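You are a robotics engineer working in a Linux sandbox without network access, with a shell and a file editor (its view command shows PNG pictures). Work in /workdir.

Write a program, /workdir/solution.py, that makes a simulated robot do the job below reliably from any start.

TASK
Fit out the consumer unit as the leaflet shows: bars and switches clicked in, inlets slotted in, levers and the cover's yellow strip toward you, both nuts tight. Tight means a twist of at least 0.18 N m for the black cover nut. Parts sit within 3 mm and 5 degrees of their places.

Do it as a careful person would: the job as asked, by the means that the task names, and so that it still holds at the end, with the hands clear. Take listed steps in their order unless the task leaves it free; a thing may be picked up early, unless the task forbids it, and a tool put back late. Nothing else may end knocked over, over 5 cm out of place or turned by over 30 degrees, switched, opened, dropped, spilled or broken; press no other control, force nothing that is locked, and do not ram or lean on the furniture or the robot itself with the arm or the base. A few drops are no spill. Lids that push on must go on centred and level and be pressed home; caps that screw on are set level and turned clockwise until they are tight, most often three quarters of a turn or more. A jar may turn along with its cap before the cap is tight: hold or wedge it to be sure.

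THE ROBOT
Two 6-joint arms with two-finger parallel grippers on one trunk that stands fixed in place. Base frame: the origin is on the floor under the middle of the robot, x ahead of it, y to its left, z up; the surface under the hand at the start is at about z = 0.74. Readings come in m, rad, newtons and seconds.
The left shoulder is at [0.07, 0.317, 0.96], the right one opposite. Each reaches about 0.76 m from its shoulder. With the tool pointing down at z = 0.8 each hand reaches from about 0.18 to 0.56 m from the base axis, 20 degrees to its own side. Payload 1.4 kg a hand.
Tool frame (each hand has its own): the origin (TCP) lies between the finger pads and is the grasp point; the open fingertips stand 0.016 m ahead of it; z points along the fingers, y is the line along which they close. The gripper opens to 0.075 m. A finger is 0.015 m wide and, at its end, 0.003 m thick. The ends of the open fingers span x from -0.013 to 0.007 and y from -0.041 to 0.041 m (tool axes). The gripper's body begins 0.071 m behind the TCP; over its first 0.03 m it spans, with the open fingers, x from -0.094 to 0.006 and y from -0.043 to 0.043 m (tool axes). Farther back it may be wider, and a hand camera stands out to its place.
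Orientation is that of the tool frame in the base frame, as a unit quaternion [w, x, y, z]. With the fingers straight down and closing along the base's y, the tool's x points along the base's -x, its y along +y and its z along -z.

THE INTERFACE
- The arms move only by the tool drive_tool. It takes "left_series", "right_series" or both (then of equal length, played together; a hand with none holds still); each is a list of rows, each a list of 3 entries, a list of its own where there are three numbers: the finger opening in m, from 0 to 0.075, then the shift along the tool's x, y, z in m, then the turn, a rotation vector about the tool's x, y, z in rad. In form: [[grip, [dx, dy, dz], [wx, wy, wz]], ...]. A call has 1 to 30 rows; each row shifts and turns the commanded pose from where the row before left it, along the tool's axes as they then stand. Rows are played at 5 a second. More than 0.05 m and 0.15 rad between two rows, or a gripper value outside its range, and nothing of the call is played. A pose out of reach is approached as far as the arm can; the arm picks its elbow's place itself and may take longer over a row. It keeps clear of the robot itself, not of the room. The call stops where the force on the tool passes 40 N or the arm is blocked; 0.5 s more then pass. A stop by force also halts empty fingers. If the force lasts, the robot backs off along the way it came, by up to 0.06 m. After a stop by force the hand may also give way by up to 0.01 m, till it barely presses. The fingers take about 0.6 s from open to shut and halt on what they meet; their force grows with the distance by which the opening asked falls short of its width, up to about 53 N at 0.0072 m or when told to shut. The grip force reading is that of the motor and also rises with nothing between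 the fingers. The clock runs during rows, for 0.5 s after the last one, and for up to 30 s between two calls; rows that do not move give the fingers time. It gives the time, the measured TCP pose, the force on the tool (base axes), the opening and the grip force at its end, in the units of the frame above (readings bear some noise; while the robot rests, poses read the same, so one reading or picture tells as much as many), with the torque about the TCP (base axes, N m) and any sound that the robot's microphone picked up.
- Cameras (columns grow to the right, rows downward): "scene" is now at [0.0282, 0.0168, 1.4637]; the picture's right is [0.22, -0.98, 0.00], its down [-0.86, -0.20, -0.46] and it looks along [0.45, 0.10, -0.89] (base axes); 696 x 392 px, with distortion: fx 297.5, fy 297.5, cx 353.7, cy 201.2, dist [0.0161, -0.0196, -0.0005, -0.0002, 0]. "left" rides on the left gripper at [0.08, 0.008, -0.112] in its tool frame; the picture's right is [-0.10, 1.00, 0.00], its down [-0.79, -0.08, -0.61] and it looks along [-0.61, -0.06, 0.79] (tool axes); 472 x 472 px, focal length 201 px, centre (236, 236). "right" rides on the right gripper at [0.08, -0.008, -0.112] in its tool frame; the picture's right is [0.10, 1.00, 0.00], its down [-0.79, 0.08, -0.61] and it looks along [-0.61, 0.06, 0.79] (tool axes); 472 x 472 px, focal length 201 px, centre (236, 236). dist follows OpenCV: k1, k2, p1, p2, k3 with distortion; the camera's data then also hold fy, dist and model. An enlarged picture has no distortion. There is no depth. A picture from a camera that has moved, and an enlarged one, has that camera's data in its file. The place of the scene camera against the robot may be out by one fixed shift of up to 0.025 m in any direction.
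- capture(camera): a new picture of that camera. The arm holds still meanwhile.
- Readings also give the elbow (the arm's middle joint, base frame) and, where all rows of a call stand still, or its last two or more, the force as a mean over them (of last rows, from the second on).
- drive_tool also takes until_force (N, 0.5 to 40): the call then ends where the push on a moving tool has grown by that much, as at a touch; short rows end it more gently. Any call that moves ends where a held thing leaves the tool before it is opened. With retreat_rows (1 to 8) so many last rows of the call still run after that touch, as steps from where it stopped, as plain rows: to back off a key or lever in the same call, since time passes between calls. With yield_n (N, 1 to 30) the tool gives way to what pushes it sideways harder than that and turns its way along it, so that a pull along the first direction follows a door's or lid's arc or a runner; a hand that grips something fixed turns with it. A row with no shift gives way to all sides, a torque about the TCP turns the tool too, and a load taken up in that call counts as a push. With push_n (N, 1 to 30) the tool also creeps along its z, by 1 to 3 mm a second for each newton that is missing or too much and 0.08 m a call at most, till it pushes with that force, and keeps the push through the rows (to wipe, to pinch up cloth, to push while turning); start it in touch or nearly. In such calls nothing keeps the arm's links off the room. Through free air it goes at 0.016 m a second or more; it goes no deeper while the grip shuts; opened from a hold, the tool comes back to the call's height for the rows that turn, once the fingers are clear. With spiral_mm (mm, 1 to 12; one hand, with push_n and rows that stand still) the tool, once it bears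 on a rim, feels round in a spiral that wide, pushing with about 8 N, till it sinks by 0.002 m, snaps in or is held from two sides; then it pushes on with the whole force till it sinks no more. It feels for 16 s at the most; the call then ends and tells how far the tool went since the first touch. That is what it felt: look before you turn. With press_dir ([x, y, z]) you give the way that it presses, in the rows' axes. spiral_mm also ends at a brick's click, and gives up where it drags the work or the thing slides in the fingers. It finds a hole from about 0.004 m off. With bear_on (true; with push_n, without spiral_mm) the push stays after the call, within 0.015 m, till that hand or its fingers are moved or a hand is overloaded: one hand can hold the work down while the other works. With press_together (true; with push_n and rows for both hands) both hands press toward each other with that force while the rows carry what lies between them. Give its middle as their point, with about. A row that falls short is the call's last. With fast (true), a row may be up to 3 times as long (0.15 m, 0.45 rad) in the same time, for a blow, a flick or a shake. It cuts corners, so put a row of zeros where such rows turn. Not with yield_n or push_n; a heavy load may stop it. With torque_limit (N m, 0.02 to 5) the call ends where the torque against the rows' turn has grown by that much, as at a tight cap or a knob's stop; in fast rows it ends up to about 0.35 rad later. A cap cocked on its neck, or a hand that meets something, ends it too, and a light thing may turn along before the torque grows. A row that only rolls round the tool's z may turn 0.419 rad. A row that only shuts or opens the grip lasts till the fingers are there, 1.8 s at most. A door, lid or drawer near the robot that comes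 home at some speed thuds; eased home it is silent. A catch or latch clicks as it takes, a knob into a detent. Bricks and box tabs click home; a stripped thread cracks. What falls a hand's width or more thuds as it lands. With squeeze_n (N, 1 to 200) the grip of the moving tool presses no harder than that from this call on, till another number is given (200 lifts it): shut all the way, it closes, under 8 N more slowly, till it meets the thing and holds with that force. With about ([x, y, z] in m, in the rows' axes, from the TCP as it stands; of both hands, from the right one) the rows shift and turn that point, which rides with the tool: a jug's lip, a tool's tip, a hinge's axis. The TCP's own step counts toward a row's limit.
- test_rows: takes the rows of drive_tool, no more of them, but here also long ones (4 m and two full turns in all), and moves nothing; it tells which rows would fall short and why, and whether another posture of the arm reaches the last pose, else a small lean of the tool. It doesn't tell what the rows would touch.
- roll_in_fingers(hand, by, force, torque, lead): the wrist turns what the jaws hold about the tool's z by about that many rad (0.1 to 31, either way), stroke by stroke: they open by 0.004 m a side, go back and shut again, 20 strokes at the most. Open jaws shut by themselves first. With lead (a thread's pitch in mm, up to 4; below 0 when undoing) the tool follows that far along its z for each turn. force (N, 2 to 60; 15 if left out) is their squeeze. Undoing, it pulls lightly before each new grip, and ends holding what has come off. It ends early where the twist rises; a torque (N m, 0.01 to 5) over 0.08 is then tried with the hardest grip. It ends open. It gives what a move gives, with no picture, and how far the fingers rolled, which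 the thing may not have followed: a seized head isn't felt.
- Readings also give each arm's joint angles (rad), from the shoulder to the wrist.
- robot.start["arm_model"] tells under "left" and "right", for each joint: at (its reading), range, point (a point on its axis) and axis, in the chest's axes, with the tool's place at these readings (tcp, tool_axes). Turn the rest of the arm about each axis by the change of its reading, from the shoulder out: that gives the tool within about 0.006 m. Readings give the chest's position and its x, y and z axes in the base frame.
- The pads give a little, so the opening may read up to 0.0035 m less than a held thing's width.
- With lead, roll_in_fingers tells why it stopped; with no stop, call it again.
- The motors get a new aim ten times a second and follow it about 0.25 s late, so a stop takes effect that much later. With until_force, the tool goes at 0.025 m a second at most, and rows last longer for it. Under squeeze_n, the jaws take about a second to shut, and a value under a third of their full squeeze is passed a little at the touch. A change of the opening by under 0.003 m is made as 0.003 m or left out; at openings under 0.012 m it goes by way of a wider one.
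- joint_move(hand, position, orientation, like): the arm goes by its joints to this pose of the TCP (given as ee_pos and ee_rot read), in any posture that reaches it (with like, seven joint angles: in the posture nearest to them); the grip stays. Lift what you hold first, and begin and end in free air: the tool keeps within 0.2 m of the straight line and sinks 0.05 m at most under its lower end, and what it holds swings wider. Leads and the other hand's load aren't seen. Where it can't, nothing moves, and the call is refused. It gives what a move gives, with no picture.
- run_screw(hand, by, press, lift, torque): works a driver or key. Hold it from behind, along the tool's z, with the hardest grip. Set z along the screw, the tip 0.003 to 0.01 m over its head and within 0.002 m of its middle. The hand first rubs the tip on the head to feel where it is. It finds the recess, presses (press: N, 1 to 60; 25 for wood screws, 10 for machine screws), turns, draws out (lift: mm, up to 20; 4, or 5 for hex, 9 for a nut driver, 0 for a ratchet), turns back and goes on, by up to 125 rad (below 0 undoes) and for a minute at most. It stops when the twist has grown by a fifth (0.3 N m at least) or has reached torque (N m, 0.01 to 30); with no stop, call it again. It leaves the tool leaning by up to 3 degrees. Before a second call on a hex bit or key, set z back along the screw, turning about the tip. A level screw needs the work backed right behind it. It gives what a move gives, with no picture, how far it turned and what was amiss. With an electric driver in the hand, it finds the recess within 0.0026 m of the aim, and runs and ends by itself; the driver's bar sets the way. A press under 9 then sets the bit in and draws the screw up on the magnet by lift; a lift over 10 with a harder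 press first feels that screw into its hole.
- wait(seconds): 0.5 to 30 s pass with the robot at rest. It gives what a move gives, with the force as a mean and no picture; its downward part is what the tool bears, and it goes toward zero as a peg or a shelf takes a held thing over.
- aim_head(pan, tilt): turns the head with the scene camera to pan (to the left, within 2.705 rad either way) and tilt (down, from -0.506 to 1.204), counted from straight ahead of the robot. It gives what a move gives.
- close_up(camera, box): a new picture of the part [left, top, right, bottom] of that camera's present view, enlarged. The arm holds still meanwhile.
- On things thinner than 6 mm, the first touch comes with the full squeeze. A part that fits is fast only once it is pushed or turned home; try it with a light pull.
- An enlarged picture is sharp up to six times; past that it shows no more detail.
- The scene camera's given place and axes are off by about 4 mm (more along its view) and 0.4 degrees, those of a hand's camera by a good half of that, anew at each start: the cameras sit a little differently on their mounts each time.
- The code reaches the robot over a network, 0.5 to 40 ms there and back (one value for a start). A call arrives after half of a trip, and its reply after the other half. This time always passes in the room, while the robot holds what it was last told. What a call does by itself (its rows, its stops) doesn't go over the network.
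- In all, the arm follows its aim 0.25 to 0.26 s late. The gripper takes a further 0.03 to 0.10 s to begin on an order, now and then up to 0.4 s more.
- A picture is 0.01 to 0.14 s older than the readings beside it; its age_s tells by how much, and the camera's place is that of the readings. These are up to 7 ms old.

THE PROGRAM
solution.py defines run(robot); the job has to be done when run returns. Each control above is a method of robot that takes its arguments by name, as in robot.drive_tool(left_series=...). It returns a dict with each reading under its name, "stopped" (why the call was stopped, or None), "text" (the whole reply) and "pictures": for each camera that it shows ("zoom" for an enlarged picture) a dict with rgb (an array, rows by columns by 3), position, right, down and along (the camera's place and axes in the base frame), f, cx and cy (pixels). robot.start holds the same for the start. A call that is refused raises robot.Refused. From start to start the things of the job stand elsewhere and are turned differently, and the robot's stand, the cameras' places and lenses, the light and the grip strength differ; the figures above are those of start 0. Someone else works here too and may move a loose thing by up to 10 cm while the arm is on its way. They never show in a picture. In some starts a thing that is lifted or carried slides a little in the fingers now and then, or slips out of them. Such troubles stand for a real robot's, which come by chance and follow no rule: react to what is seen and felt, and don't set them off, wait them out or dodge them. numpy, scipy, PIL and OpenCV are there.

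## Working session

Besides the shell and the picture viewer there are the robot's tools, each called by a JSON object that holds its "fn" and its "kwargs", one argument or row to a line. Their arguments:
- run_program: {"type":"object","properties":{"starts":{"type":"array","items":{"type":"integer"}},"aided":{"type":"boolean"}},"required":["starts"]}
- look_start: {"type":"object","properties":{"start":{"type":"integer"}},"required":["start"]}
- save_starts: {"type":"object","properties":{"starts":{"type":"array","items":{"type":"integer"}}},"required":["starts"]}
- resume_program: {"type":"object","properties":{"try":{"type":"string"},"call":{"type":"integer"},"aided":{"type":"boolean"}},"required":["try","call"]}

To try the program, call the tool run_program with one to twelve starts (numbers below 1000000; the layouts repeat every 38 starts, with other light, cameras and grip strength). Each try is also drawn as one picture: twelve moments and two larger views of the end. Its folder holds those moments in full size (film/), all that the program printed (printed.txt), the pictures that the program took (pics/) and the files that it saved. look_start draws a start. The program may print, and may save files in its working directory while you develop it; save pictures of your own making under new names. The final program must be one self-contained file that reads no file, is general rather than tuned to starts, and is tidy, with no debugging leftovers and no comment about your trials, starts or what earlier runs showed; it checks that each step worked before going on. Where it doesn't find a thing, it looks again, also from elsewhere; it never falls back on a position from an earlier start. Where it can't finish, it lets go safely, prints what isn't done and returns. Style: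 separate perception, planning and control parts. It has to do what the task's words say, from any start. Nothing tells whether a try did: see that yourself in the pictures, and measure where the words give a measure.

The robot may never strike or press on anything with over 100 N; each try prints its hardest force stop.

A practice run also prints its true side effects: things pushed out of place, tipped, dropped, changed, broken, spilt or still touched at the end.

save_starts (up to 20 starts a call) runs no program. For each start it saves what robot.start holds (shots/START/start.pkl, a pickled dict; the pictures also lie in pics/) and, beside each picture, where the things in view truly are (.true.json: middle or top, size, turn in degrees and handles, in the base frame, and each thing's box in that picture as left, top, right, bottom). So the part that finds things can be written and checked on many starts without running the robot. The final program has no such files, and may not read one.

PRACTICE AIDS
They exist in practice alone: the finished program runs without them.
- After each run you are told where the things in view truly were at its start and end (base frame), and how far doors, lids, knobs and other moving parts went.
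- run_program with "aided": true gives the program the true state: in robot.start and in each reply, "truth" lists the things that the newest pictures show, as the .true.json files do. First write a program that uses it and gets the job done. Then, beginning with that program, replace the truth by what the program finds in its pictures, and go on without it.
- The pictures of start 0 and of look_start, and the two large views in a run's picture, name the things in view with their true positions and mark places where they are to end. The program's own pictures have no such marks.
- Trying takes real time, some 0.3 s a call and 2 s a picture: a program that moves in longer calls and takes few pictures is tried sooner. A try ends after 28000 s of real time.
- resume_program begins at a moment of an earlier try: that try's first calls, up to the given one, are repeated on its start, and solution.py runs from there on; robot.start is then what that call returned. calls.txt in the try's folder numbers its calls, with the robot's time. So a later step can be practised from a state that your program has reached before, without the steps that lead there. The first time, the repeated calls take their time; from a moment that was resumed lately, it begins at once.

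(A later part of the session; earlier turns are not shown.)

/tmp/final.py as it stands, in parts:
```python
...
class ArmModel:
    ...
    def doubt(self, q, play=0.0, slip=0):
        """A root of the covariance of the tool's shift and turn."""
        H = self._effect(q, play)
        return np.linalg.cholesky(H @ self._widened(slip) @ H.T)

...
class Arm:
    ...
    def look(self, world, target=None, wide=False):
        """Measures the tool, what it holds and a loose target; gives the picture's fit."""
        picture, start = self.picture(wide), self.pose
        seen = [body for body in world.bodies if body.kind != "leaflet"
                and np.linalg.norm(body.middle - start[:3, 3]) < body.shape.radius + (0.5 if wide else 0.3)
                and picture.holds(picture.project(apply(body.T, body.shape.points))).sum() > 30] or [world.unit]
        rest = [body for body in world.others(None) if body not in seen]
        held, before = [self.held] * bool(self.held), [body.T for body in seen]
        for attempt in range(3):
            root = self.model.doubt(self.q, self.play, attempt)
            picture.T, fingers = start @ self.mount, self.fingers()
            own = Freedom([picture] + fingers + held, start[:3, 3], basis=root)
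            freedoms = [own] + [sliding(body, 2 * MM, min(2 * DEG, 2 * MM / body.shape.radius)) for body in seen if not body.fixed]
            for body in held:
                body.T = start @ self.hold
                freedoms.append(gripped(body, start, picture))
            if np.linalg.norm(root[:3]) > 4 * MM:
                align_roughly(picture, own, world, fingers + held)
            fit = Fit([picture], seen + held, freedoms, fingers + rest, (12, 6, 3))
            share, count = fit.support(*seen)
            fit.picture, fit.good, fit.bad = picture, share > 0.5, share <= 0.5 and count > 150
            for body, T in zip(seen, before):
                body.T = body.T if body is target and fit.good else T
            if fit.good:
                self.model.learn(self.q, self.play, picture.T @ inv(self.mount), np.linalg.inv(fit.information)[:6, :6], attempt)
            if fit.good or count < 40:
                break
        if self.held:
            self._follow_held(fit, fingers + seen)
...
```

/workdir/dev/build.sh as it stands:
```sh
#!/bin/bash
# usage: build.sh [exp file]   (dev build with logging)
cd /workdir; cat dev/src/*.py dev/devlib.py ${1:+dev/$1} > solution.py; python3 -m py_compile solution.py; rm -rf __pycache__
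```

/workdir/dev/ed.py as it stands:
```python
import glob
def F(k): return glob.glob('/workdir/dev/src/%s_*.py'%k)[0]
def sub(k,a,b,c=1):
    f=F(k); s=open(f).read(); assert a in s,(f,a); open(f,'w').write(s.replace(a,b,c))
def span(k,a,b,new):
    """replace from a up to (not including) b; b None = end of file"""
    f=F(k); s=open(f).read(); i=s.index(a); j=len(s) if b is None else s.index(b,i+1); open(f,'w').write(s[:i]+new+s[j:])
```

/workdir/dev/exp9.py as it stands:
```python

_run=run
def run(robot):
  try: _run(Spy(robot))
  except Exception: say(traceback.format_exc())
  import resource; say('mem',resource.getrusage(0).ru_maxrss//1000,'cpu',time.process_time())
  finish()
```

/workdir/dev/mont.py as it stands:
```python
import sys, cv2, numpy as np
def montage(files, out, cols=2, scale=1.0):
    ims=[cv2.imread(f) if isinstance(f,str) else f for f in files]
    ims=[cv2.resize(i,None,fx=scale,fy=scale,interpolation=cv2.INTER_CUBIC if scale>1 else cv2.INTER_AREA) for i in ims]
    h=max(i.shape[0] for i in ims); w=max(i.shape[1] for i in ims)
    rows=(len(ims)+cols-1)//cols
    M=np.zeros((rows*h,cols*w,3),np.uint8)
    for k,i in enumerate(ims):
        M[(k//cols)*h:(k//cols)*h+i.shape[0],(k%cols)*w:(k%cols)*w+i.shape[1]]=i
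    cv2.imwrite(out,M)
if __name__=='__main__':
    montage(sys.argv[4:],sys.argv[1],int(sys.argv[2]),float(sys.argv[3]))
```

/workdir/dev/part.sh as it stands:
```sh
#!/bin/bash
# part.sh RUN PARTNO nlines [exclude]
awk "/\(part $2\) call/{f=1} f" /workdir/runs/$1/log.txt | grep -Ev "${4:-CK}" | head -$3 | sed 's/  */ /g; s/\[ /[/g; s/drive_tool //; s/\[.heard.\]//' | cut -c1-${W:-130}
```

View /tmp/m.png

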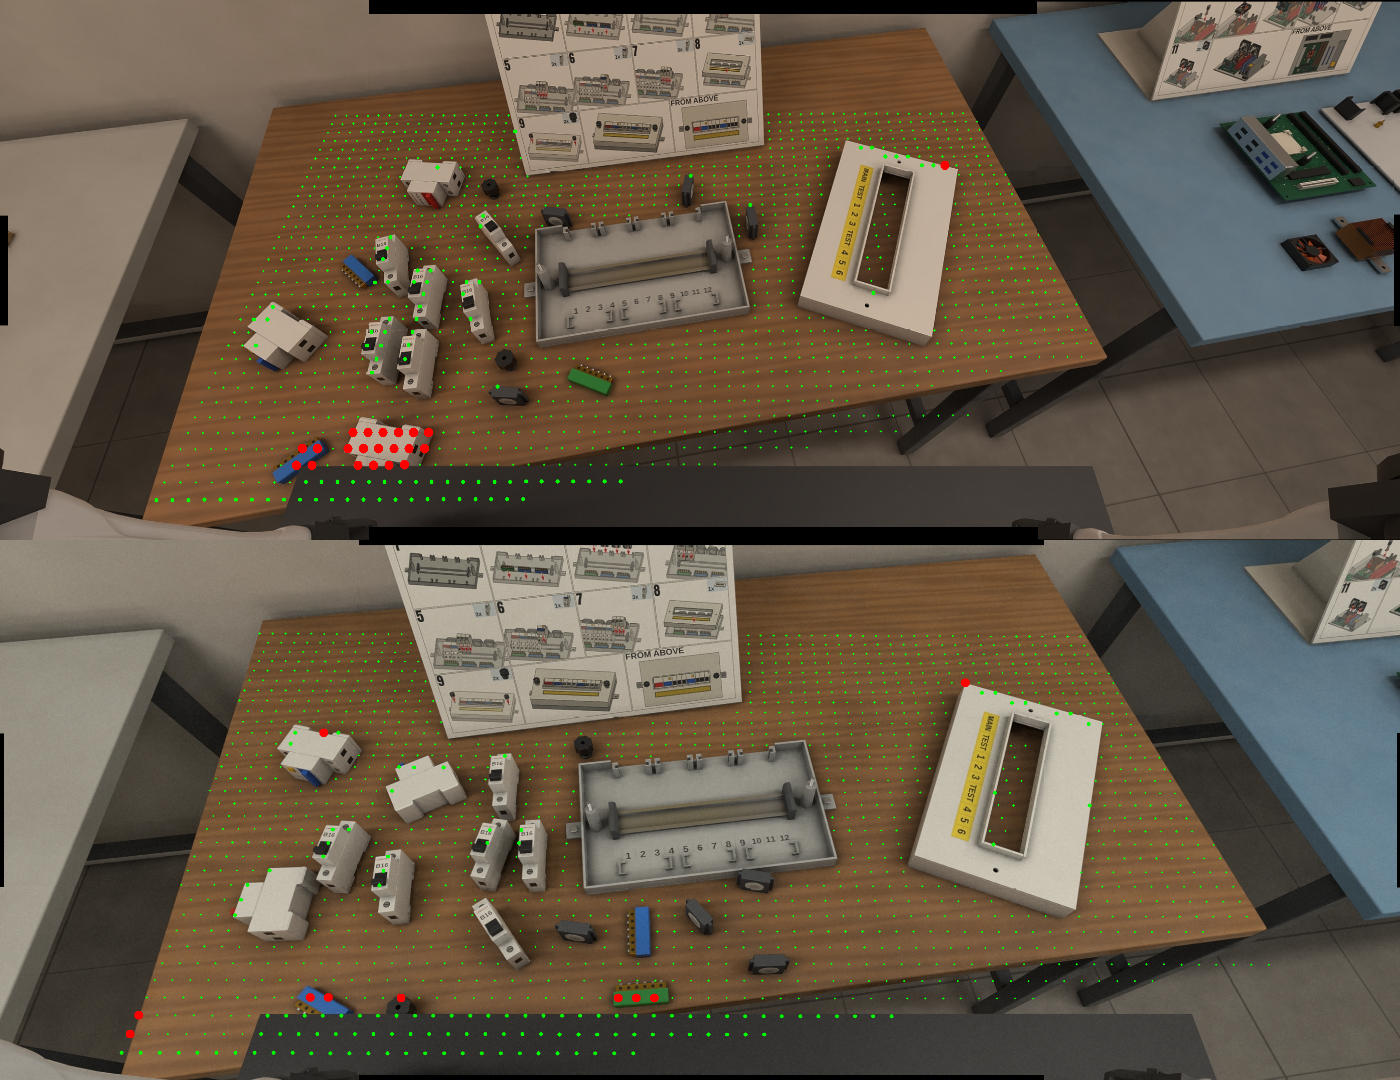

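```bash
cd /workdir/dev; W=150 ./part.sh 044_start70 16 32 'CK|look| at '; echo;  W=150 ./part.sh 043_start64 8 30 'CK|look| at |hold|down' | head -14; echo; W=150 ./part.sh 044_start77 14 16 'CK'; echo; W=150 ./part.sh 044_start79 8 8 'CK';  echo; W=150 ./part.sh 043_start67 13 8 'CK'
```

```text
1473 breaker (part 16) call 825 breaker [243.4 -111.6 748.9] right 4.08 set down tilt 0 44.00 skew 0 lean 0
1481 wood nut 0.29 444.85
1482 breaker (part 16) call 829 breaker [243.1 -111.8 748.9] right 3.87 set down tilt 0 44.00 skew 0 lean 0
1487 wood nut 0.28 444.85
1488 breaker (part 16) call 833 breaker [243.1 -111.7 748.9] right 4.08 set down tilt 0 44.00 skew 0 lean 0
1493 wood nut 0.27 444.85
1494 breaker (part 16) call 837 breaker [243.0 -111.8 748.9] right 3.87 set down tilt 0 44.00 skew 0 lean 0
1498 wood nut 0.29 444.85
1506 hold [1.4 -0.2 -0.4 0.2 -1.4 0.1] 43.20 w 1.04
1514 wood nut 0.28 444.85
1517 down [1.2 0.5 -0.5 -0.0 -0.4 -0.1] w 1.27
1519 rests (0.78,107)
1520 breaker (part 16) call 855 breaker [326.9 14.7 748.9] left 2.64 set down tilt 25 44.20 skew 0 lean 0
1537 wood nut 0.27 444.85
1544 hold [1.1 -0.2 0.5 -0.4 -1.2 0.5] 43.50 w 1.11
1550 refit 0.51 0.59 False [1.5 0.1 -0.1 -0.1 -0.3 0.4]
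1552 wood nut 0.27 444.85
1555 down [-0.2 -0.0 1.4 0.1 -0.1 0.0] w 1.06
1559 rests (0.82,117)
1559 breaker (part 16) call 876 breaker [310.5 -64.0 776.5] right 1.25 final tilt 0 44.20 skew 0 lean 0
1573 wood nut 0.29 444.85
1582 hold [1.2 -0.1 -1.8 0.2 -0.3 -0.2] 43.80 w 1.15
1592 hover [0.5 0.1 -0.6 0.1 0.0 0.1]
1596 seen [0.0 0.7 0.9 0.4 0.1 -0.0] bend 1.45
1603 !! 900 heard: snap 
1603 pressed 25 [1.7 -0.6 25.1] True
1608 sits 0.90 0.29
1608 latches lacking 0
1609 cover (part 17) call 904 cover [359.8 -509.4 763.0] right 1.17 final tilt 5 52.80 skew 0 lean 0
1615 wood nut 0.28 444.85
1623 hold [-0.5 -0.1 -1.0 0.2 -0.3 0.0] 52.50 w 2.44
1640 hover [1.9 -0.4 -1.8 -0.0 -0.2 -0.1]

 617 refit 0.49 0.53 False [0.2 0.2 -0.4 0.3 0.1 0.2]
 633 rests (0.83,65)
 669 refit 0.59 0.57 False [-0.2 0.1 0.2 0.1 0.9 -0.1]
 678 rests (0.84,102)
 681 main switch (part 8) call 362 main switch [355.5 149.1 776.5] left 1.50 final tilt 15 44.20 skew 0 lean 0
 717 hover [2.0 1.9 2.4 0.3 -0.5 0.2]
 719 hover [0.0 -0.8 -1.6 -0.3 -0.0 0.0]
 723 seen [0.8 0.4 1.3 -0.1 -0.0 -0.0] bend 0.80
 728 !! 386 heard: snap 
 728 pressed 20 [3.1 0.0 19.1] True
 734 sits 0.76 0.19
 734 latches lacking 0
 769 rests (0.95,80)
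 772 leakage switch (part 9) call 408 leakage switch [353.8 89.9 776.5] right 1.51 final tilt 25 44.20 skew 0 lean 0

1104 breaker (part 14) call 631 breaker [429.7 287.7 748.9] left 2.76 set down tilt 25 44.20 skew 0 lean 0
1115 look #173 l (0.43,176) RR corr [0.0 0.0 0.0] 0.0
1116 TROUBLE the left hand's camera does not show the things where they should be
1130 review breaker 0.22 126
1131 found [] #174
1136 look #175 l (0.82,528) corr [-0.8 -0.4 -0.5] 0.2
1138 found [] #176
1142 look #177 l (0.78,281) corr [-0.1 0.3 0.0] 0.0
1142 found [] #178
1152 look #179 r (0.91,325) corr [0.1 0.1 -0.4] 0.1
1153 found [] #180
1158 look #181 r (0.87,672) corr [0.5 0.4 0.1] 0.1
1159 found [] #182
1169 look #183 l (0.60,99) corr [-0.2 0.1 -0.1] 0.0
1171 found [('breaker', array([430.6, 288.5, 748.9]), array([-1.0, 0.0, 0.0]), (0.65, np.float64(0.97)))] #184
1178 look #185 l (0.74,883) corr [-0.5 0.6 -0.6] 0.1

 505 main switch (part 8) call 308 main switch [631.9 403.5 757.9] left 3.82 set down tilt 45 44.20 skew 11 lean 0
 514 look #89 l (0.90,248) corr [-0.5 0.0 0.2] 0.1
 518 look #90 l (0.73,251) corr [0.1 -0.1 1.0] 0.0
 518 at [-8.8 -3.0 -5.6 0.2 -0.5 -0.6]
 520 look #91 l (0.75,251) corr [-0.1 -0.0 0.5] 0.1
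 520 at [-8.4 -3.3 -5.6 0.3 -0.8 -0.7]
 521 TROUBLE the fingers did not get round the main switch
 531 found [] #92

1090 leakage switch (part 13) call 551 leakage switch [742.5 247.0 757.9] left 4.36 set down tilt 35 44.20 skew 0 lean 0
1101 look #146 l (0.94,110) RR corr [-18.7 -22.1 -6.5] 1.4
1107 look #147 l (0.89,83) R corr [-8.0 -8.1 -2.4] 0.2
1107 at [6.6 -0.0 -2.4 0.0 -0.2 0.2]
1109 look #148 l (0.89,88) R corr [-4.0 -5.1 -1.1] 0.2
1109 at [-0.2 -0.4 -9.8 0.3 -0.9 -0.1]
1111 TROUBLE the fingers did not get round the leakage switch
1127 found [] #149
```

```bash
cd /workdir/dev; grep -A12 "part 16) call 825" ../runs/044_start70/log.txt | grep look | head -3; python3 mont.py /tmp/m.png 4 0.4 ../runs/044_start70/v/$(grep -A3 "part 16) call 825" ../runs/044_start70/log.txt | grep -o "#[0-9]*" | head -1 | tr -d '#').jpg ../runs/044_start77/v/{173,184}.jpg ../runs/044_start79/v/{089,090}.jpg ../runs/043_start67/v/{146,147,148}.jpg
```

```text
1479   look #200 r (0.89,604)  corr [0.1 0.0 0.1] 0.0
1485   look #201 r (0.87,577)  corr [-0.7  0.0 -0.4] 0.1
1491   look #202 r (0.86,608)  corr [ 0.7 -0.1  0.5] 0.1
```

View /tmp/m.png

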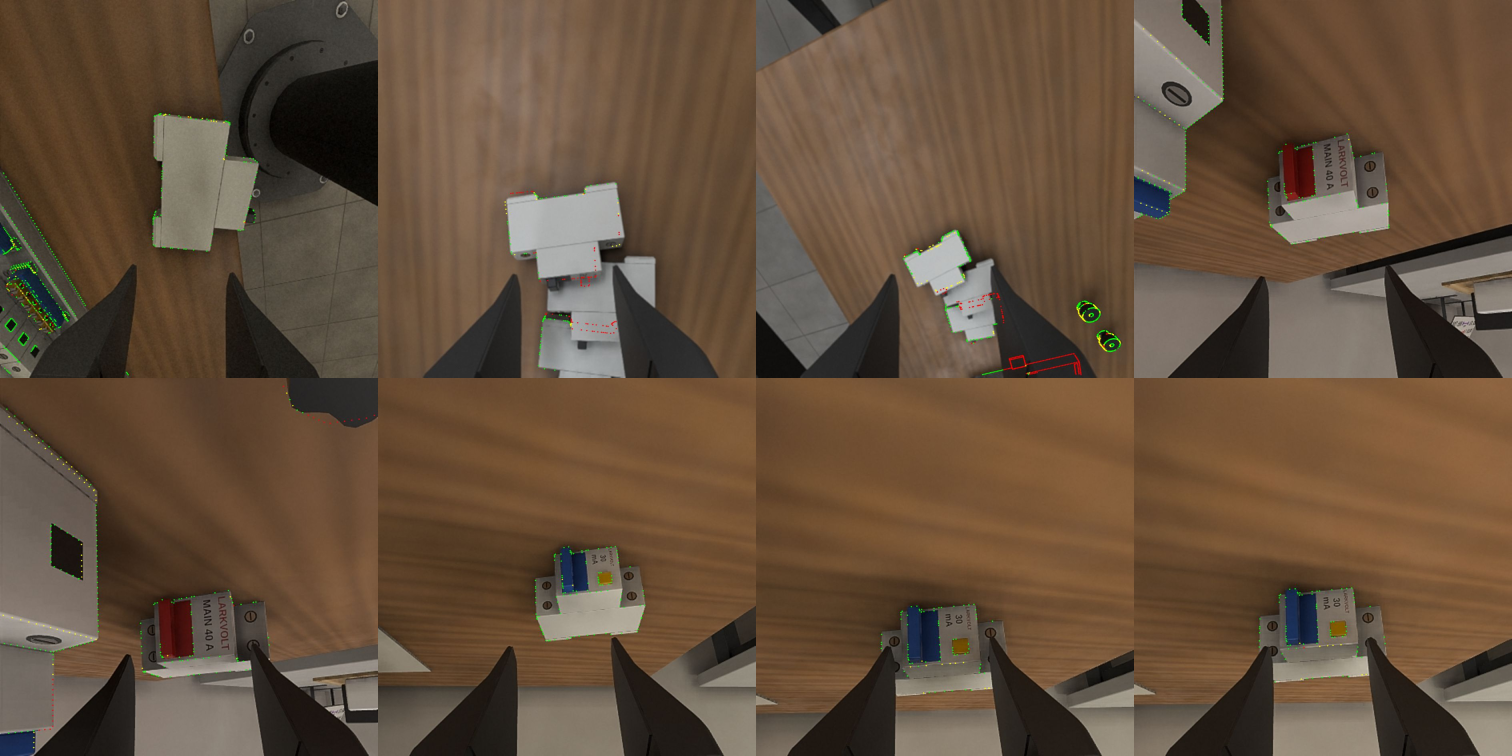

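```bash
cd /workdir/dev; cat > /tmp/e.py <<'EOF'
exec(open('/workdir/dev/ed.py').read())
sub('i','''        for attempt in range(3):
            root = self.model.doubt(''','''        sure_marks = len(seen) > 1 or seen[0].fixed  # a single loose thing may itself have been moved
        for attempt in range(3 if sure_marks else 1):
            root = self.model.doubt(''')
sub('i','share <= 0.5 and count > 150','share <= 0.5 and count > 150 and sure_marks')
EOF
python3 /tmp/e.py; ./build.sh exp9.py; python3 final.py /tmp/final.py
```

```text
used once: ['run']
undefined: []
attrs never read: []
2539 lines; over 130: 10
```

{"fn": "run_program", "kwargs": {
  "starts": [81,85,86,87,90,92,93,110]
}}

```text
start 81: the program ran to its end; ended at 1874 s after 1062 calls; force stops 0; side effects: none; picture: runs/045_start81/film.png
truly, at the start (base frame, m): cable inlet middle [0.296, 0.21, 0.758], turned -30.0 degrees; cable inlet middle [0.306, -0.163, 0.758], turned -93.0 degrees; cable inlet middle [0.306, -0.013, 0.758], turned -144.0 degrees; cable inlet middle [0.388, -0.207, 0.758], turned -79.0 degrees; white front cover middle [0.449, -0.471, 0.763], turned 180.0 degrees; red main switch middle [0.6, 0.217, 0.758], turned 53.0 degrees; blue earth leakage switch middle [0.588, 0.411, 0.758], turned 81.0 degrees; narrow circuit breaker middle [0.645, 0.062, 0.776], turned -50.0 degrees; narrow circuit breaker middle [0.427, 0.368, 0.776], turned -61.0 degrees; narrow circuit breaker middle [0.414, 0.274, 0.776], turned -89.0 degrees; blue earth leakage switch middle [0.735, 0.183, 0.758], turned -41.0 degrees; narrow circuit breaker middle [0.352, 0.15, 0.776], turned -75.0 degrees; narrow circuit breaker middle [0.447, 0.197, 0.776], turned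 -89.0 degrees; narrow circuit breaker middle [0.323, 0.077, 0.776], turned -79.0 degrees; green earth bar middle [0.298, 0.35, 0.746], turned 163.0 degrees; blue neutral bar middle [0.506, 0.122, 0.746], turned 161.0 degrees
truly, at the end (base frame, m): cable inlet middle [0.571, -0.012, 0.762], turned -89.0 degrees; cable inlet middle [0.572, -0.068, 0.762], turned 91.0 degrees; cable inlet middle [0.573, -0.124, 0.762], turned -89.0 degrees; white front cover middle [0.493, -0.096, 0.785], turned -90.0 degrees; red main switch middle [0.492, -0.006, 0.782], turned -90.0 degrees; blue earth leakage switch middle [0.492, -0.042, 0.782], turned -89.0 degrees; narrow circuit breaker middle [0.493, -0.179, 0.783], turned -90.0 degrees; narrow circuit breaker middle [0.493, -0.16, 0.783], turned -90.0 degrees; narrow circuit breaker middle [0.493, -0.106, 0.783], turned -90.0 degrees; blue earth leakage switch middle [0.493, -0.133, 0.783], turned -89.0 degrees; narrow circuit breaker middle [0.492, -0.088, 0.782], turned -89.0 degrees; narrow circuit breaker middle [0.493, -0.197, 0.783], turned -90.0 degrees; narrow circuit breaker middle [0.492, -0.069, 0.783], turned -89.0 degrees; black cover nut middle [0.491, 0.041, 0.809], turned 169.0 degrees; black cover nut middle [0.494, -0.235, 0.809], turned 72.0 degrees
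The consumer unit is fitted out.

start 85: the program ran to its end; ended at 1673 s after 957 calls; force stops 0; side effects: none; picture: runs/045_start85/film.png
truly, at the start (base frame, m): cable inlet middle [0.339, 0.07, 0.758], turned -3.0 degrees; cable inlet middle [0.315, -0.083, 0.758], turned 133.0 degrees; cable inlet middle [0.393, -0.165, 0.758], turned -13.0 degrees; cable inlet middle [0.36, -0.087, 0.758], turned -81.0 degrees; white front cover middle [0.546, -0.371, 0.763], turned 34.0 degrees; red main switch middle [0.302, 0.515, 0.758], turned 113.0 degrees; blue earth leakage switch middle [0.597, 0.468, 0.758], turned 33.0 degrees; narrow circuit breaker middle [0.643, 0.149, 0.776], turned -48.0 degrees; narrow circuit breaker middle [0.423, 0.47, 0.776], turned -82.0 degrees; narrow circuit breaker middle [0.512, 0.279, 0.776], turned -62.0 degrees; blue earth leakage switch middle [0.27, 0.297, 0.758], turned 97.0 degrees; narrow circuit breaker middle [0.4, 0.331, 0.776], turned -76.0 degrees; narrow circuit breaker middle [0.4, 0.273, 0.776], turned -85.0 degrees; narrow circuit breaker middle [0.468, 0.213, 0.776], turned -95.0 degrees; green earth bar middle [0.268, 0.183, 0.746], turned 158.0 degrees; blue neutral bar middle [0.338, 0.003, 0.746], turned -11.0 degrees
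truly, at the end (base frame, m): cable inlet middle [0.566, 0.053, 0.762], turned 99.0 degrees; white front cover middle [0.493, 0.013, 0.785], turned -80.0 degrees; red main switch middle [0.477, 0.102, 0.783], turned -81.0 degrees; blue earth leakage switch middle [0.498, -0.024, 0.783], turned -80.0 degrees; narrow circuit breaker middle [0.509, -0.087, 0.783], turned -81.0 degrees; narrow circuit breaker middle [0.506, -0.069, 0.783], turned -81.0 degrees; narrow circuit breaker middle [0.494, 0.003, 0.783], turned -80.0 degrees; blue earth leakage switch middle [0.483, 0.066, 0.783], turned -81.0 degrees; narrow circuit breaker middle [0.491, 0.021, 0.783], turned -80.0 degrees; narrow circuit breaker middle [0.488, 0.039, 0.783], turned -80.0 degrees; narrow circuit breaker middle [0.503, -0.051, 0.783], turned -80.0 degrees; green earth bar middle [0.414, 0.08, 0.756], turned 100.0 degrees; blue neutral bar middle [0.441, -0.078, 0.756], turned -81.0 degrees; black cover nut middle [0.515, -0.124, 0.809], turned 115.0 degrees; black cover nut middle [0.469, 0.148, 0.809], turned 111.0 degrees
The consumer unit is fitted out.

start 86: the program ran to its end; ended at 1856 s after 1050 calls; force stops 0; side effects: none; picture: runs/045_start86/film.png
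truly, at the start (base frame, m): cable inlet middle [0.294, -0.107, 0.758], turned 34.0 degrees; cable inlet middle [0.373, -0.043, 0.758], turned 118.0 degrees; cable inlet middle [0.316, -0.017, 0.758], turned 149.0 degrees; cable inlet middle [0.302, -0.219, 0.758], turned 36.0 degrees; white front cover middle [0.429, -0.47, 0.763], turned 132.0 degrees; red main switch middle [0.697, 0.389, 0.758], turned -174.0 degrees; blue earth leakage switch middle [0.731, 0.24, 0.758], turned 45.0 degrees; narrow circuit breaker middle [0.581, 0.176, 0.776], turned -73.0 degrees; narrow circuit breaker middle [0.581, 0.36, 0.776], turned -69.0 degrees; narrow circuit breaker middle [0.538, 0.299, 0.776], turned -109.0 degrees; blue earth leakage switch middle [0.355, 0.214, 0.758], turned -180.0 degrees; narrow circuit breaker middle [0.574, 0.24, 0.776], turned -107.0 degrees; narrow circuit breaker middle [0.466, 0.208, 0.776], turned -78.0 degrees; narrow circuit breaker middle [0.473, 0.151, 0.776], turned -107.0 degrees; green earth bar middle [0.432, 0.42, 0.746], turned 53.0 degrees; blue neutral bar middle [0.365, 0.12, 0.746], turned -14.0 degrees
truly, at the end (base frame, m): cable inlet middle [0.558, -0.162, 0.762], turned -97.0 degrees; cable inlet middle [0.572, -0.051, 0.762], turned 83.0 degrees; cable inlet middle [0.578, 0.005, 0.762], turned -97.0 degrees; cable inlet middle [0.565, -0.106, 0.762], turned -97.0 degrees; white front cover middle [0.49, -0.069, 0.785], turned -97.0 degrees; red main switch middle [0.5, 0.022, 0.783], turned -97.0 degrees; blue earth leakage switch middle [0.485, -0.104, 0.783], turned -97.0 degrees; narrow circuit breaker middle [0.488, -0.077, 0.783], turned -96.0 degrees; narrow circuit breaker middle [0.481, -0.132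, 0.783], turned -97.0 degrees; narrow circuit breaker middle [0.479, -0.15, 0.783], turned -97.0 degrees; blue earth leakage switch middle [0.496, -0.014, 0.783], turned -97.0 degrees; narrow circuit breaker middle [0.477, -0.168, 0.783], turned -98.0 degrees; narrow circuit breaker middle [0.49, -0.059, 0.783], turned -96.0 degrees; narrow circuit breaker middle [0.492, -0.041, 0.783], turned -97.0 degrees; blue neutral bar middle [0.414, -0.14, 0.756], turned 83.0 degrees; black cover nut middle [0.472, -0.205, 0.809], turned 161.0 degrees
The consumer unit is fitted out.

start 87: the program ran to its end; ended at 1926 s after 1090 calls; force stops 0; side effects: none; picture: runs/045_start87/film.png
truly, at the start (base frame, m): cable inlet middle [0.629, 0.03, 0.758], turned -123.0 degrees; cable inlet middle [0.391, -0.28, 0.758], turned 161.0 degrees; cable inlet middle [0.271, -0.053, 0.758], turned 74.0 degrees; cable inlet middle [0.344, -0.216, 0.758], turned 59.0 degrees; white front cover middle [0.432, -0.48, 0.763], turned 141.0 degrees; red main switch middle [0.734, 0.317, 0.758], turned 144.0 degrees; blue earth leakage switch middle [0.71, 0.23, 0.758], turned -98.0 degrees; narrow circuit breaker middle [0.624, 0.115, 0.776], turned -101.0 degrees; narrow circuit breaker middle [0.572, 0.302, 0.776], turned -108.0 degrees; narrow circuit breaker middle [0.509, 0.259, 0.776], turned -99.0 degrees; blue earth leakage switch middle [0.581, 0.412, 0.758], turned 110.0 degrees; narrow circuit breaker middle [0.398, 0.182, 0.776], turned -105.0 degrees; narrow circuit breaker middle [0.511, 0.168, 0.776], turned -102.0 degrees; narrow circuit breaker middle [0.336, 0.033, 0.776], turned -117.0 degrees; green earth bar middle [0.373, 0.253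, 0.746], turned 6.0 degrees; blue neutral bar middle [0.444, 0.335, 0.746], turned -126.0 degrees
truly, at the end (base frame, m): cable inlet middle [0.579, -0.042, 0.762], turned 77.0 degrees; cable inlet middle [0.567, -0.096, 0.762], turned 77.0 degrees; cable inlet middle [0.555, -0.151, 0.762], turned 77.0 degrees; white front cover middle [0.483, -0.106, 0.785], turned -103.0 degrees; red main switch middle [0.503, -0.017, 0.783], turned -103.0 degrees; blue earth leakage switch middle [0.475, -0.141, 0.783], turned -103.0 degrees; narrow circuit breaker middle [0.46, -0.203, 0.783], turned -103.0 degrees; narrow circuit breaker middle [0.464, -0.186, 0.783], turned -103.0 degrees; narrow circuit breaker middle [0.481, -0.115, 0.783], turned -103.0 degrees; blue earth leakage switch middle [0.495, -0.052, 0.783], turned -103.0 degrees; narrow circuit breaker middle [0.485, -0.097, 0.783], turned -103.0 degrees; narrow circuit breaker middle [0.468, -0.168, 0.783], turned -103.0 degrees; narrow circuit breaker middle [0.489, -0.079, 0.783], turned -102.0 degrees; black cover nut middle [0.513, 0.029, 0.809], turned -66.0 degrees; black cover nut middle [0.452, -0.24, 0.809], turned -43.0 degrees
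The consumer unit is fitted out.

start 90: the program ran to its end; ended at 1663 s after 935 calls; force stops 0; side effects: none; picture: runs/045_start90/film.png
truly, at the start (base frame, m): cable inlet middle [0.269, 0.278, 0.758], turned 143.0 degrees; cable inlet middle [0.353, 0.297, 0.758], turned 104.0 degrees; cable inlet middle [0.283, -0.11, 0.758], turned -97.0 degrees; cable inlet middle [0.254, -0.059, 0.758], turned -98.0 degrees; white front cover middle [0.322, -0.421, 0.763], turned 55.0 degrees; red main switch middle [0.474, 0.47, 0.758], turned -78.0 degrees; blue earth leakage switch middle [0.627, 0.446, 0.758], turned -48.0 degrees; narrow circuit breaker middle [0.6, 0.123, 0.776], turned -109.0 degrees; narrow circuit breaker middle [0.579, 0.344, 0.776], turned -83.0 degrees; narrow circuit breaker middle [0.475, 0.33, 0.776], turned -125.0 degrees; blue earth leakage switch middle [0.553, 0.246, 0.776], turned -82.0 degrees; narrow circuit breaker middle [0.435, 0.269, 0.776], turned -80.0 degrees; narrow circuit breaker middle [0.432, 0.209, 0.776], turned -106.0 degrees; narrow circuit breaker middle [0.424, 0.168, 0.776], turned -99.0 degrees; green earth bar middle [0.269, 0.073, 0.746], turned -175.0 degrees; blue neutral bar middle [0.361, 0.375, 0.746], turned -89.0 degrees
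truly, at the end (base frame, m): cable inlet middle [0.526, 0.016, 0.762], turned -99.0 degrees; white front cover middle [0.435, -0.057, 0.785], turned -98.0 degrees; red main switch middle [0.448, 0.033, 0.783], turned -98.0 degrees; blue earth leakage switch middle [0.43, -0.093, 0.783], turned -98.0 degrees; narrow circuit breaker middle [0.421, -0.156, 0.783], turned -98.0 degrees; narrow circuit breaker middle [0.426, -0.12, 0.783], turned -98.0 degrees; narrow circuit breaker middle [0.424, -0.138, 0.783], turned -98.0 degrees; blue earth leakage switch middle [0.443, -0.003, 0.783], turned -98.0 degrees; narrow circuit breaker middle [0.439, -0.029, 0.782], turned -98.0 degrees; narrow circuit breaker middle [0.434, -0.066, 0.783], turned -98.0 degrees; narrow circuit breaker middle [0.437, -0.048, 0.783], turned -98.0 degrees; green earth bar middle [0.381, 0.032, 0.756], turned -98.0 degrees; blue neutral bar middle [0.37, -0.047, 0.756], turned -98.0 degrees; black cover nut middle [0.416, -0.193, 0.809], turned 0.0 degrees; black cover nut middle [0.455, 0.08, 0.809], turned 77.0 degrees
The consumer unit is fitted out.

start 92: the program ran to its end; ended at 1815 s after 1011 calls; force stops 0; side effects: none; picture: runs/045_start92/film.png
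truly, at the start (base frame, m): cable inlet middle [0.347, 0.245, 0.758], turned 84.0 degrees; cable inlet middle [0.283, -0.022, 0.758], turned 58.0 degrees; cable inlet middle [0.263, 0.118, 0.758], turned 156.0 degrees; cable inlet middle [0.346, 0.015, 0.758], turned -35.0 degrees; white front cover middle [0.444, -0.288, 0.763], turned -165.0 degrees; red main switch middle [0.675, 0.502, 0.758], turned -85.0 degrees; blue earth leakage switch middle [0.378, 0.617, 0.758], turned 74.0 degrees; narrow circuit breaker middle [0.535, 0.287, 0.776], turned -84.0 degrees; narrow circuit breaker middle [0.531, 0.385, 0.776], turned -70.0 degrees; narrow circuit breaker middle [0.402, 0.451, 0.776], turned -83.0 degrees; blue earth leakage switch middle [0.649, 0.275, 0.758], turned -9.0 degrees; narrow circuit breaker middle [0.384, 0.4, 0.776], turned -100.0 degrees; narrow circuit breaker middle [0.42, 0.336, 0.776], turned -89.0 degrees; narrow circuit breaker middle [0.434, 0.268, 0.776], turned -68.0 degrees; green earth bar middle [0.413, 0.533, 0.746], turned -162.0 degrees; blue neutral bar middle [0.276, 0.416, 0.746], turned 15.0 degrees
truly, at the end (base frame, m): cable inlet middle [0.553, 0.151, 0.762], turned -87.0 degrees; cable inlet middle [0.557, 0.04, 0.762], turned -87.0 degrees; cable inlet middle [0.555, 0.096, 0.762], turned -88.0 degrees; cable inlet middle [0.559, -0.017, 0.762], turned 92.0 degrees; white front cover middle [0.477, 0.065, 0.785], turned -88.0 degrees; red main switch middle [0.473, 0.155, 0.783], turned -88.0 degrees; blue earth leakage switch middle [0.474, 0.119, 0.783], turned -88.0 degrees; narrow circuit breaker middle [0.479, 0.001, 0.783], turned -88.0 degrees; narrow circuit breaker middle [0.48, -0.017, 0.782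], turned -88.0 degrees; narrow circuit breaker middle [0.477, 0.055, 0.783], turned -88.0 degrees; blue earth leakage switch middle [0.478, 0.028, 0.783], turned -88.0 degrees; narrow circuit breaker middle [0.481, -0.036, 0.783], turned -88.0 degrees; narrow circuit breaker middle [0.475, 0.092, 0.783], turned -88.0 degrees; narrow circuit breaker middle [0.476, 0.074, 0.783], turned -88.0 degrees; blue neutral bar middle [0.41, 0.062, 0.756], turned -88.0 degrees; blue neutral bar middle [0.414, -0.018, 0.756], turned 93.0 degrees
The consumer unit is fitted out.

start 93: the program ran to its end; ended at 1618 s after 910 calls; force stops 0; side effects: none; picture: runs/045_start93/film.png
truly, at the start (base frame, m): cable inlet middle [0.204, 0.008, 0.758], turned -57.0 degrees; cable inlet middle [0.271, -0.018, 0.758], turned -160.0 degrees; cable inlet middle [0.215, -0.076, 0.758], turned -39.0 degrees; cable inlet middle [0.487, -0.195, 0.758], turned -127.0 degrees; white front cover middle [0.323, -0.447, 0.763], turned -97.0 degrees; red main switch middle [0.588, 0.3, 0.758], turned 120.0 degrees; blue earth leakage switch middle [0.694, 0.214, 0.758], turned -112.0 degrees; narrow circuit breaker middle [0.511, 0.132, 0.776], turned -137.0 degrees; narrow circuit breaker middle [0.443, 0.38, 0.776], turned -119.0 degrees; narrow circuit breaker middle [0.458, 0.308, 0.776], turned -101.0 degrees; blue earth leakage switch middle [0.579, 0.207, 0.776], turned -99.0 degrees; narrow circuit breaker middle [0.45, 0.251, 0.776], turned -86.0 degrees; narrow circuit breaker middle [0.429, 0.204, 0.776], turned -98.0 degrees; narrow circuit breaker middle [0.377, 0.174, 0.776], turned -103.0 degrees; green earth bar middle [0.318, 0.277, 0.746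], turned 26.0 degrees; blue neutral bar middle [0.254, 0.139, 0.746], turned 151.0 degrees
truly, at the end (base frame, m): cable inlet middle [0.502, -0.007, 0.762], turned -104.0 degrees; white front cover middle [0.406, -0.069, 0.785], turned -103.0 degrees; red main switch middle [0.426, 0.019, 0.783], turned -103.0 degrees; blue earth leakage switch middle [0.397, -0.105, 0.783], turned -103.0 degrees; narrow circuit breaker middle [0.386, -0.149, 0.783], turned -103.0 degrees; narrow circuit breaker middle [0.382, -0.167, 0.783], turned -103.0 degrees; narrow circuit breaker middle [0.39, -0.132, 0.783], turned -103.0 degrees; blue earth leakage switch middle [0.418, -0.016, 0.783], turned -103.0 degrees; narrow circuit breaker middle [0.403, -0.078, 0.783], turned -103.0 degrees; narrow circuit breaker middle [0.407, -0.061, 0.783], turned -104.0 degrees; narrow circuit breaker middle [0.411, -0.043, 0.783], turned -104.0 degrees; green earth bar middle [0.359, 0.024, 0.756], turned -103.0 degrees; blue neutral bar middle [0.322, -0.132, 0.756], turned 77.0 degrees; black cover nut middle [0.437, 0.065, 0.809], turned 127.0 degrees; black cover nut middle [0.373, -0.204, 0.809], turned 130.0 degrees
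The consumer unit is fitted out.

start 110: the program ran to its end; ended at 1648 s after 974 calls; force stops 1, the hardest at 49 N; side effects: none; picture: runs/045_start110/film.png
truly, at the start (base frame, m): cable inlet middle [0.556, 0.235, 0.758], turned -97.0 degrees; cable inlet middle [0.271, 0.258, 0.758], turned -92.0 degrees; cable inlet middle [0.61, 0.024, 0.758], turned 171.0 degrees; cable inlet middle [0.547, -0.08, 0.758], turned -172.0 degrees; white front cover middle [0.525, -0.286, 0.763], turned 161.0 degrees; red main switch middle [0.622, 0.458, 0.758], turned 177.0 degrees; blue earth leakage switch middle [0.35, 0.601, 0.758], turned 153.0 degrees; narrow circuit breaker middle [0.513, 0.321, 0.776], turned -47.0 degrees; narrow circuit breaker middle [0.466, 0.466, 0.776], turned -71.0 degrees; narrow circuit breaker middle [0.333, 0.438, 0.776], turned -85.0 degrees; blue earth leakage switch middle [0.196, 0.404, 0.758], turned 171.0 degrees; narrow circuit breaker middle [0.313, 0.386, 0.776], turned -83.0 degrees; narrow circuit breaker middle [0.414, 0.4, 0.776], turned -86.0 degrees; narrow circuit breaker middle [0.392, 0.323, 0.776], turned -71.0 degrees; green earth bar middle [0.297, 0.152, 0.746], turned 70.0 degrees; blue neutral bar middle [0.465, 0.534, 0.746], turned -128.0 degrees
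truly, at the end (base frame, m): cable inlet middle [0.54, 0.139, 0.762], turned 99.0 degrees; white front cover middle [0.465, 0.097, 0.785], turned -80.0 degrees; red main switch middle [0.45, 0.186, 0.782], turned -80.0 degrees; blue earth leakage switch middle [0.456, 0.151, 0.783], turned -80.0 degrees; narrow circuit breaker middle [0.477, 0.034, 0.783], turned -80.0 degrees; narrow circuit breaker middle [0.464, 0.106, 0.783], turned -81.0 degrees; narrow circuit breaker middle [0.483, -0.002, 0.783], turned -80.0 degrees; blue earth leakage switch middle [0.472, 0.061, 0.783], turned -80.0 degrees; narrow circuit breaker middle [0.467, 0.088, 0.783], turned -81.0 degrees; narrow circuit breaker middle [0.48, 0.016, 0.783], turned -80.0 degrees; narrow circuit breaker middle [0.461, 0.124, 0.783], turned -81.0 degrees; green earth bar middle [0.387, 0.164, 0.756], turned -80.0 degrees; blue neutral bar middle [0.414, 0.007, 0.756], turned -80.0 degrees; black cover nut middle [0.489, -0.039, 0.809], turned 90.0 degrees; black cover nut middle [0.442, 0.233, 0.809], turned -29.0 degrees
The consumer unit is fitted out.
```

```bash
cd /workdir/dev; python3 sm.py 045
```

```text
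045_start110 1:llL. 2:lL. 3:llL. 4:L..... 5:L......[565@247 inlet does not go into its place]L. 6:L.. 7:R. 8:lL. 9:lL. 10:L. 11:L. 12:L. 13:llL. 14:L. 15:L.{ 671 heard: snap | stopped in } 16:L. 17:R. 18:L.S''''''''''!!! 19:L...S'''''''''''''''!!! T 2217
045_start81 1:lL. 2:llL. 3:llL. 4:R. 5:R. 6:R. 7:R. 8:lR. 9:lR.{ 396 heard: pop, pop ['heard']}{ 397 heard: snap, snap ['heard} 10:R. 11:R. 12:lR.{ 493 heard: snap, pop ['heard'} 13:l~lllR. 14:lR. 15:lR[1284@640 right arm fell short: stopped in row 7 (right hand): held thing left tool; ]R[1323@667 right arm fell short: stopped in row 7 (right hand): held thing left tool; ]lR. 16:rR. 17:R. 18:L.S!'''''!'''''!!' 19:R.S'''''''''''!' T 2389
045_start85 1:llL. 2:rR. 3:llR. 4:L. 5:L. 6:R.. 7:R. 8:lL. 9:lL. 10:L. 11:L. 12:L. 13:lllrR. 14:L. 15:lR. 16:lR. 17:rR. 18:L.S''''''''''!!!!! 19:lR.S''''''''''!!!! T 2115
045_start86 1:llL. 2:llR. 3:l[334@163 neutral bar is not where it should be]rR. 4:L. 5:R.... 6:R. 7:R.. 8:lL. 9:rR. 10:R. 11:L. 12:L. 13:l~lllR. 14:R. 15:lR. 16:lR. 17:R. 18:L.S''!''''''!'''''!!'' 19:lR.S''''''''''!!!' T 2353
045_start87 1:lrR. 2:lL. 3:lrR. 4:R. 5:R. 6:R.. 7:lR. 8:llL.. 9:r[760@408 right arm fell short: stopped in row 9 (right hand): held thing left tool; ]rR. 10:R. 11:R. 12:lR. 13:lR. 14:lR. 15:lR. 16:lR. 17:R. 18:L..S''''''''''''''''!!!!! 19:lR.S''''''''''!!!'!! T 2418
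045_start90 1:lR. 2:llL. 3:llR. 4:L. 5:R. 6:R. 7:lR. 8:lL. 9:L. 10:L. 11:L.. 12:L. 13:lR. 14:L.. 15:lR. 16:lR. 17:R. 18:L.S'''''''''''' 19:lR.S''''''''''''' T 2162
045_start92 1:llL. 2:lL. 3:llR. 4:L. 5:L. 6:L. 7:R. 8:llL. 9:lrL[798@412 left arm fell short: stopped in row 5 (left hand): held thing left tool; co]L. 10:L. 11:L. 12:L. 13:lrL. 14:L. 15:L. 16:lR. 17:R... 18:L.S''''''''''!!!!!!!' 19:R.S''''''''''!'!!'! T 2424
045_start93 1:llL. 2:lL. 3:lR. 4:L. 5:R. 6:R. 7:R. 8:lL.. 9:lR. 10:L. 11:L. 12:L.. 13:lrR. 14:L. 15:R. 16:lR. 17:R. 18:L..S'''''!'''''!!!! 19:R.S''''''''''!!!! T 2075
```

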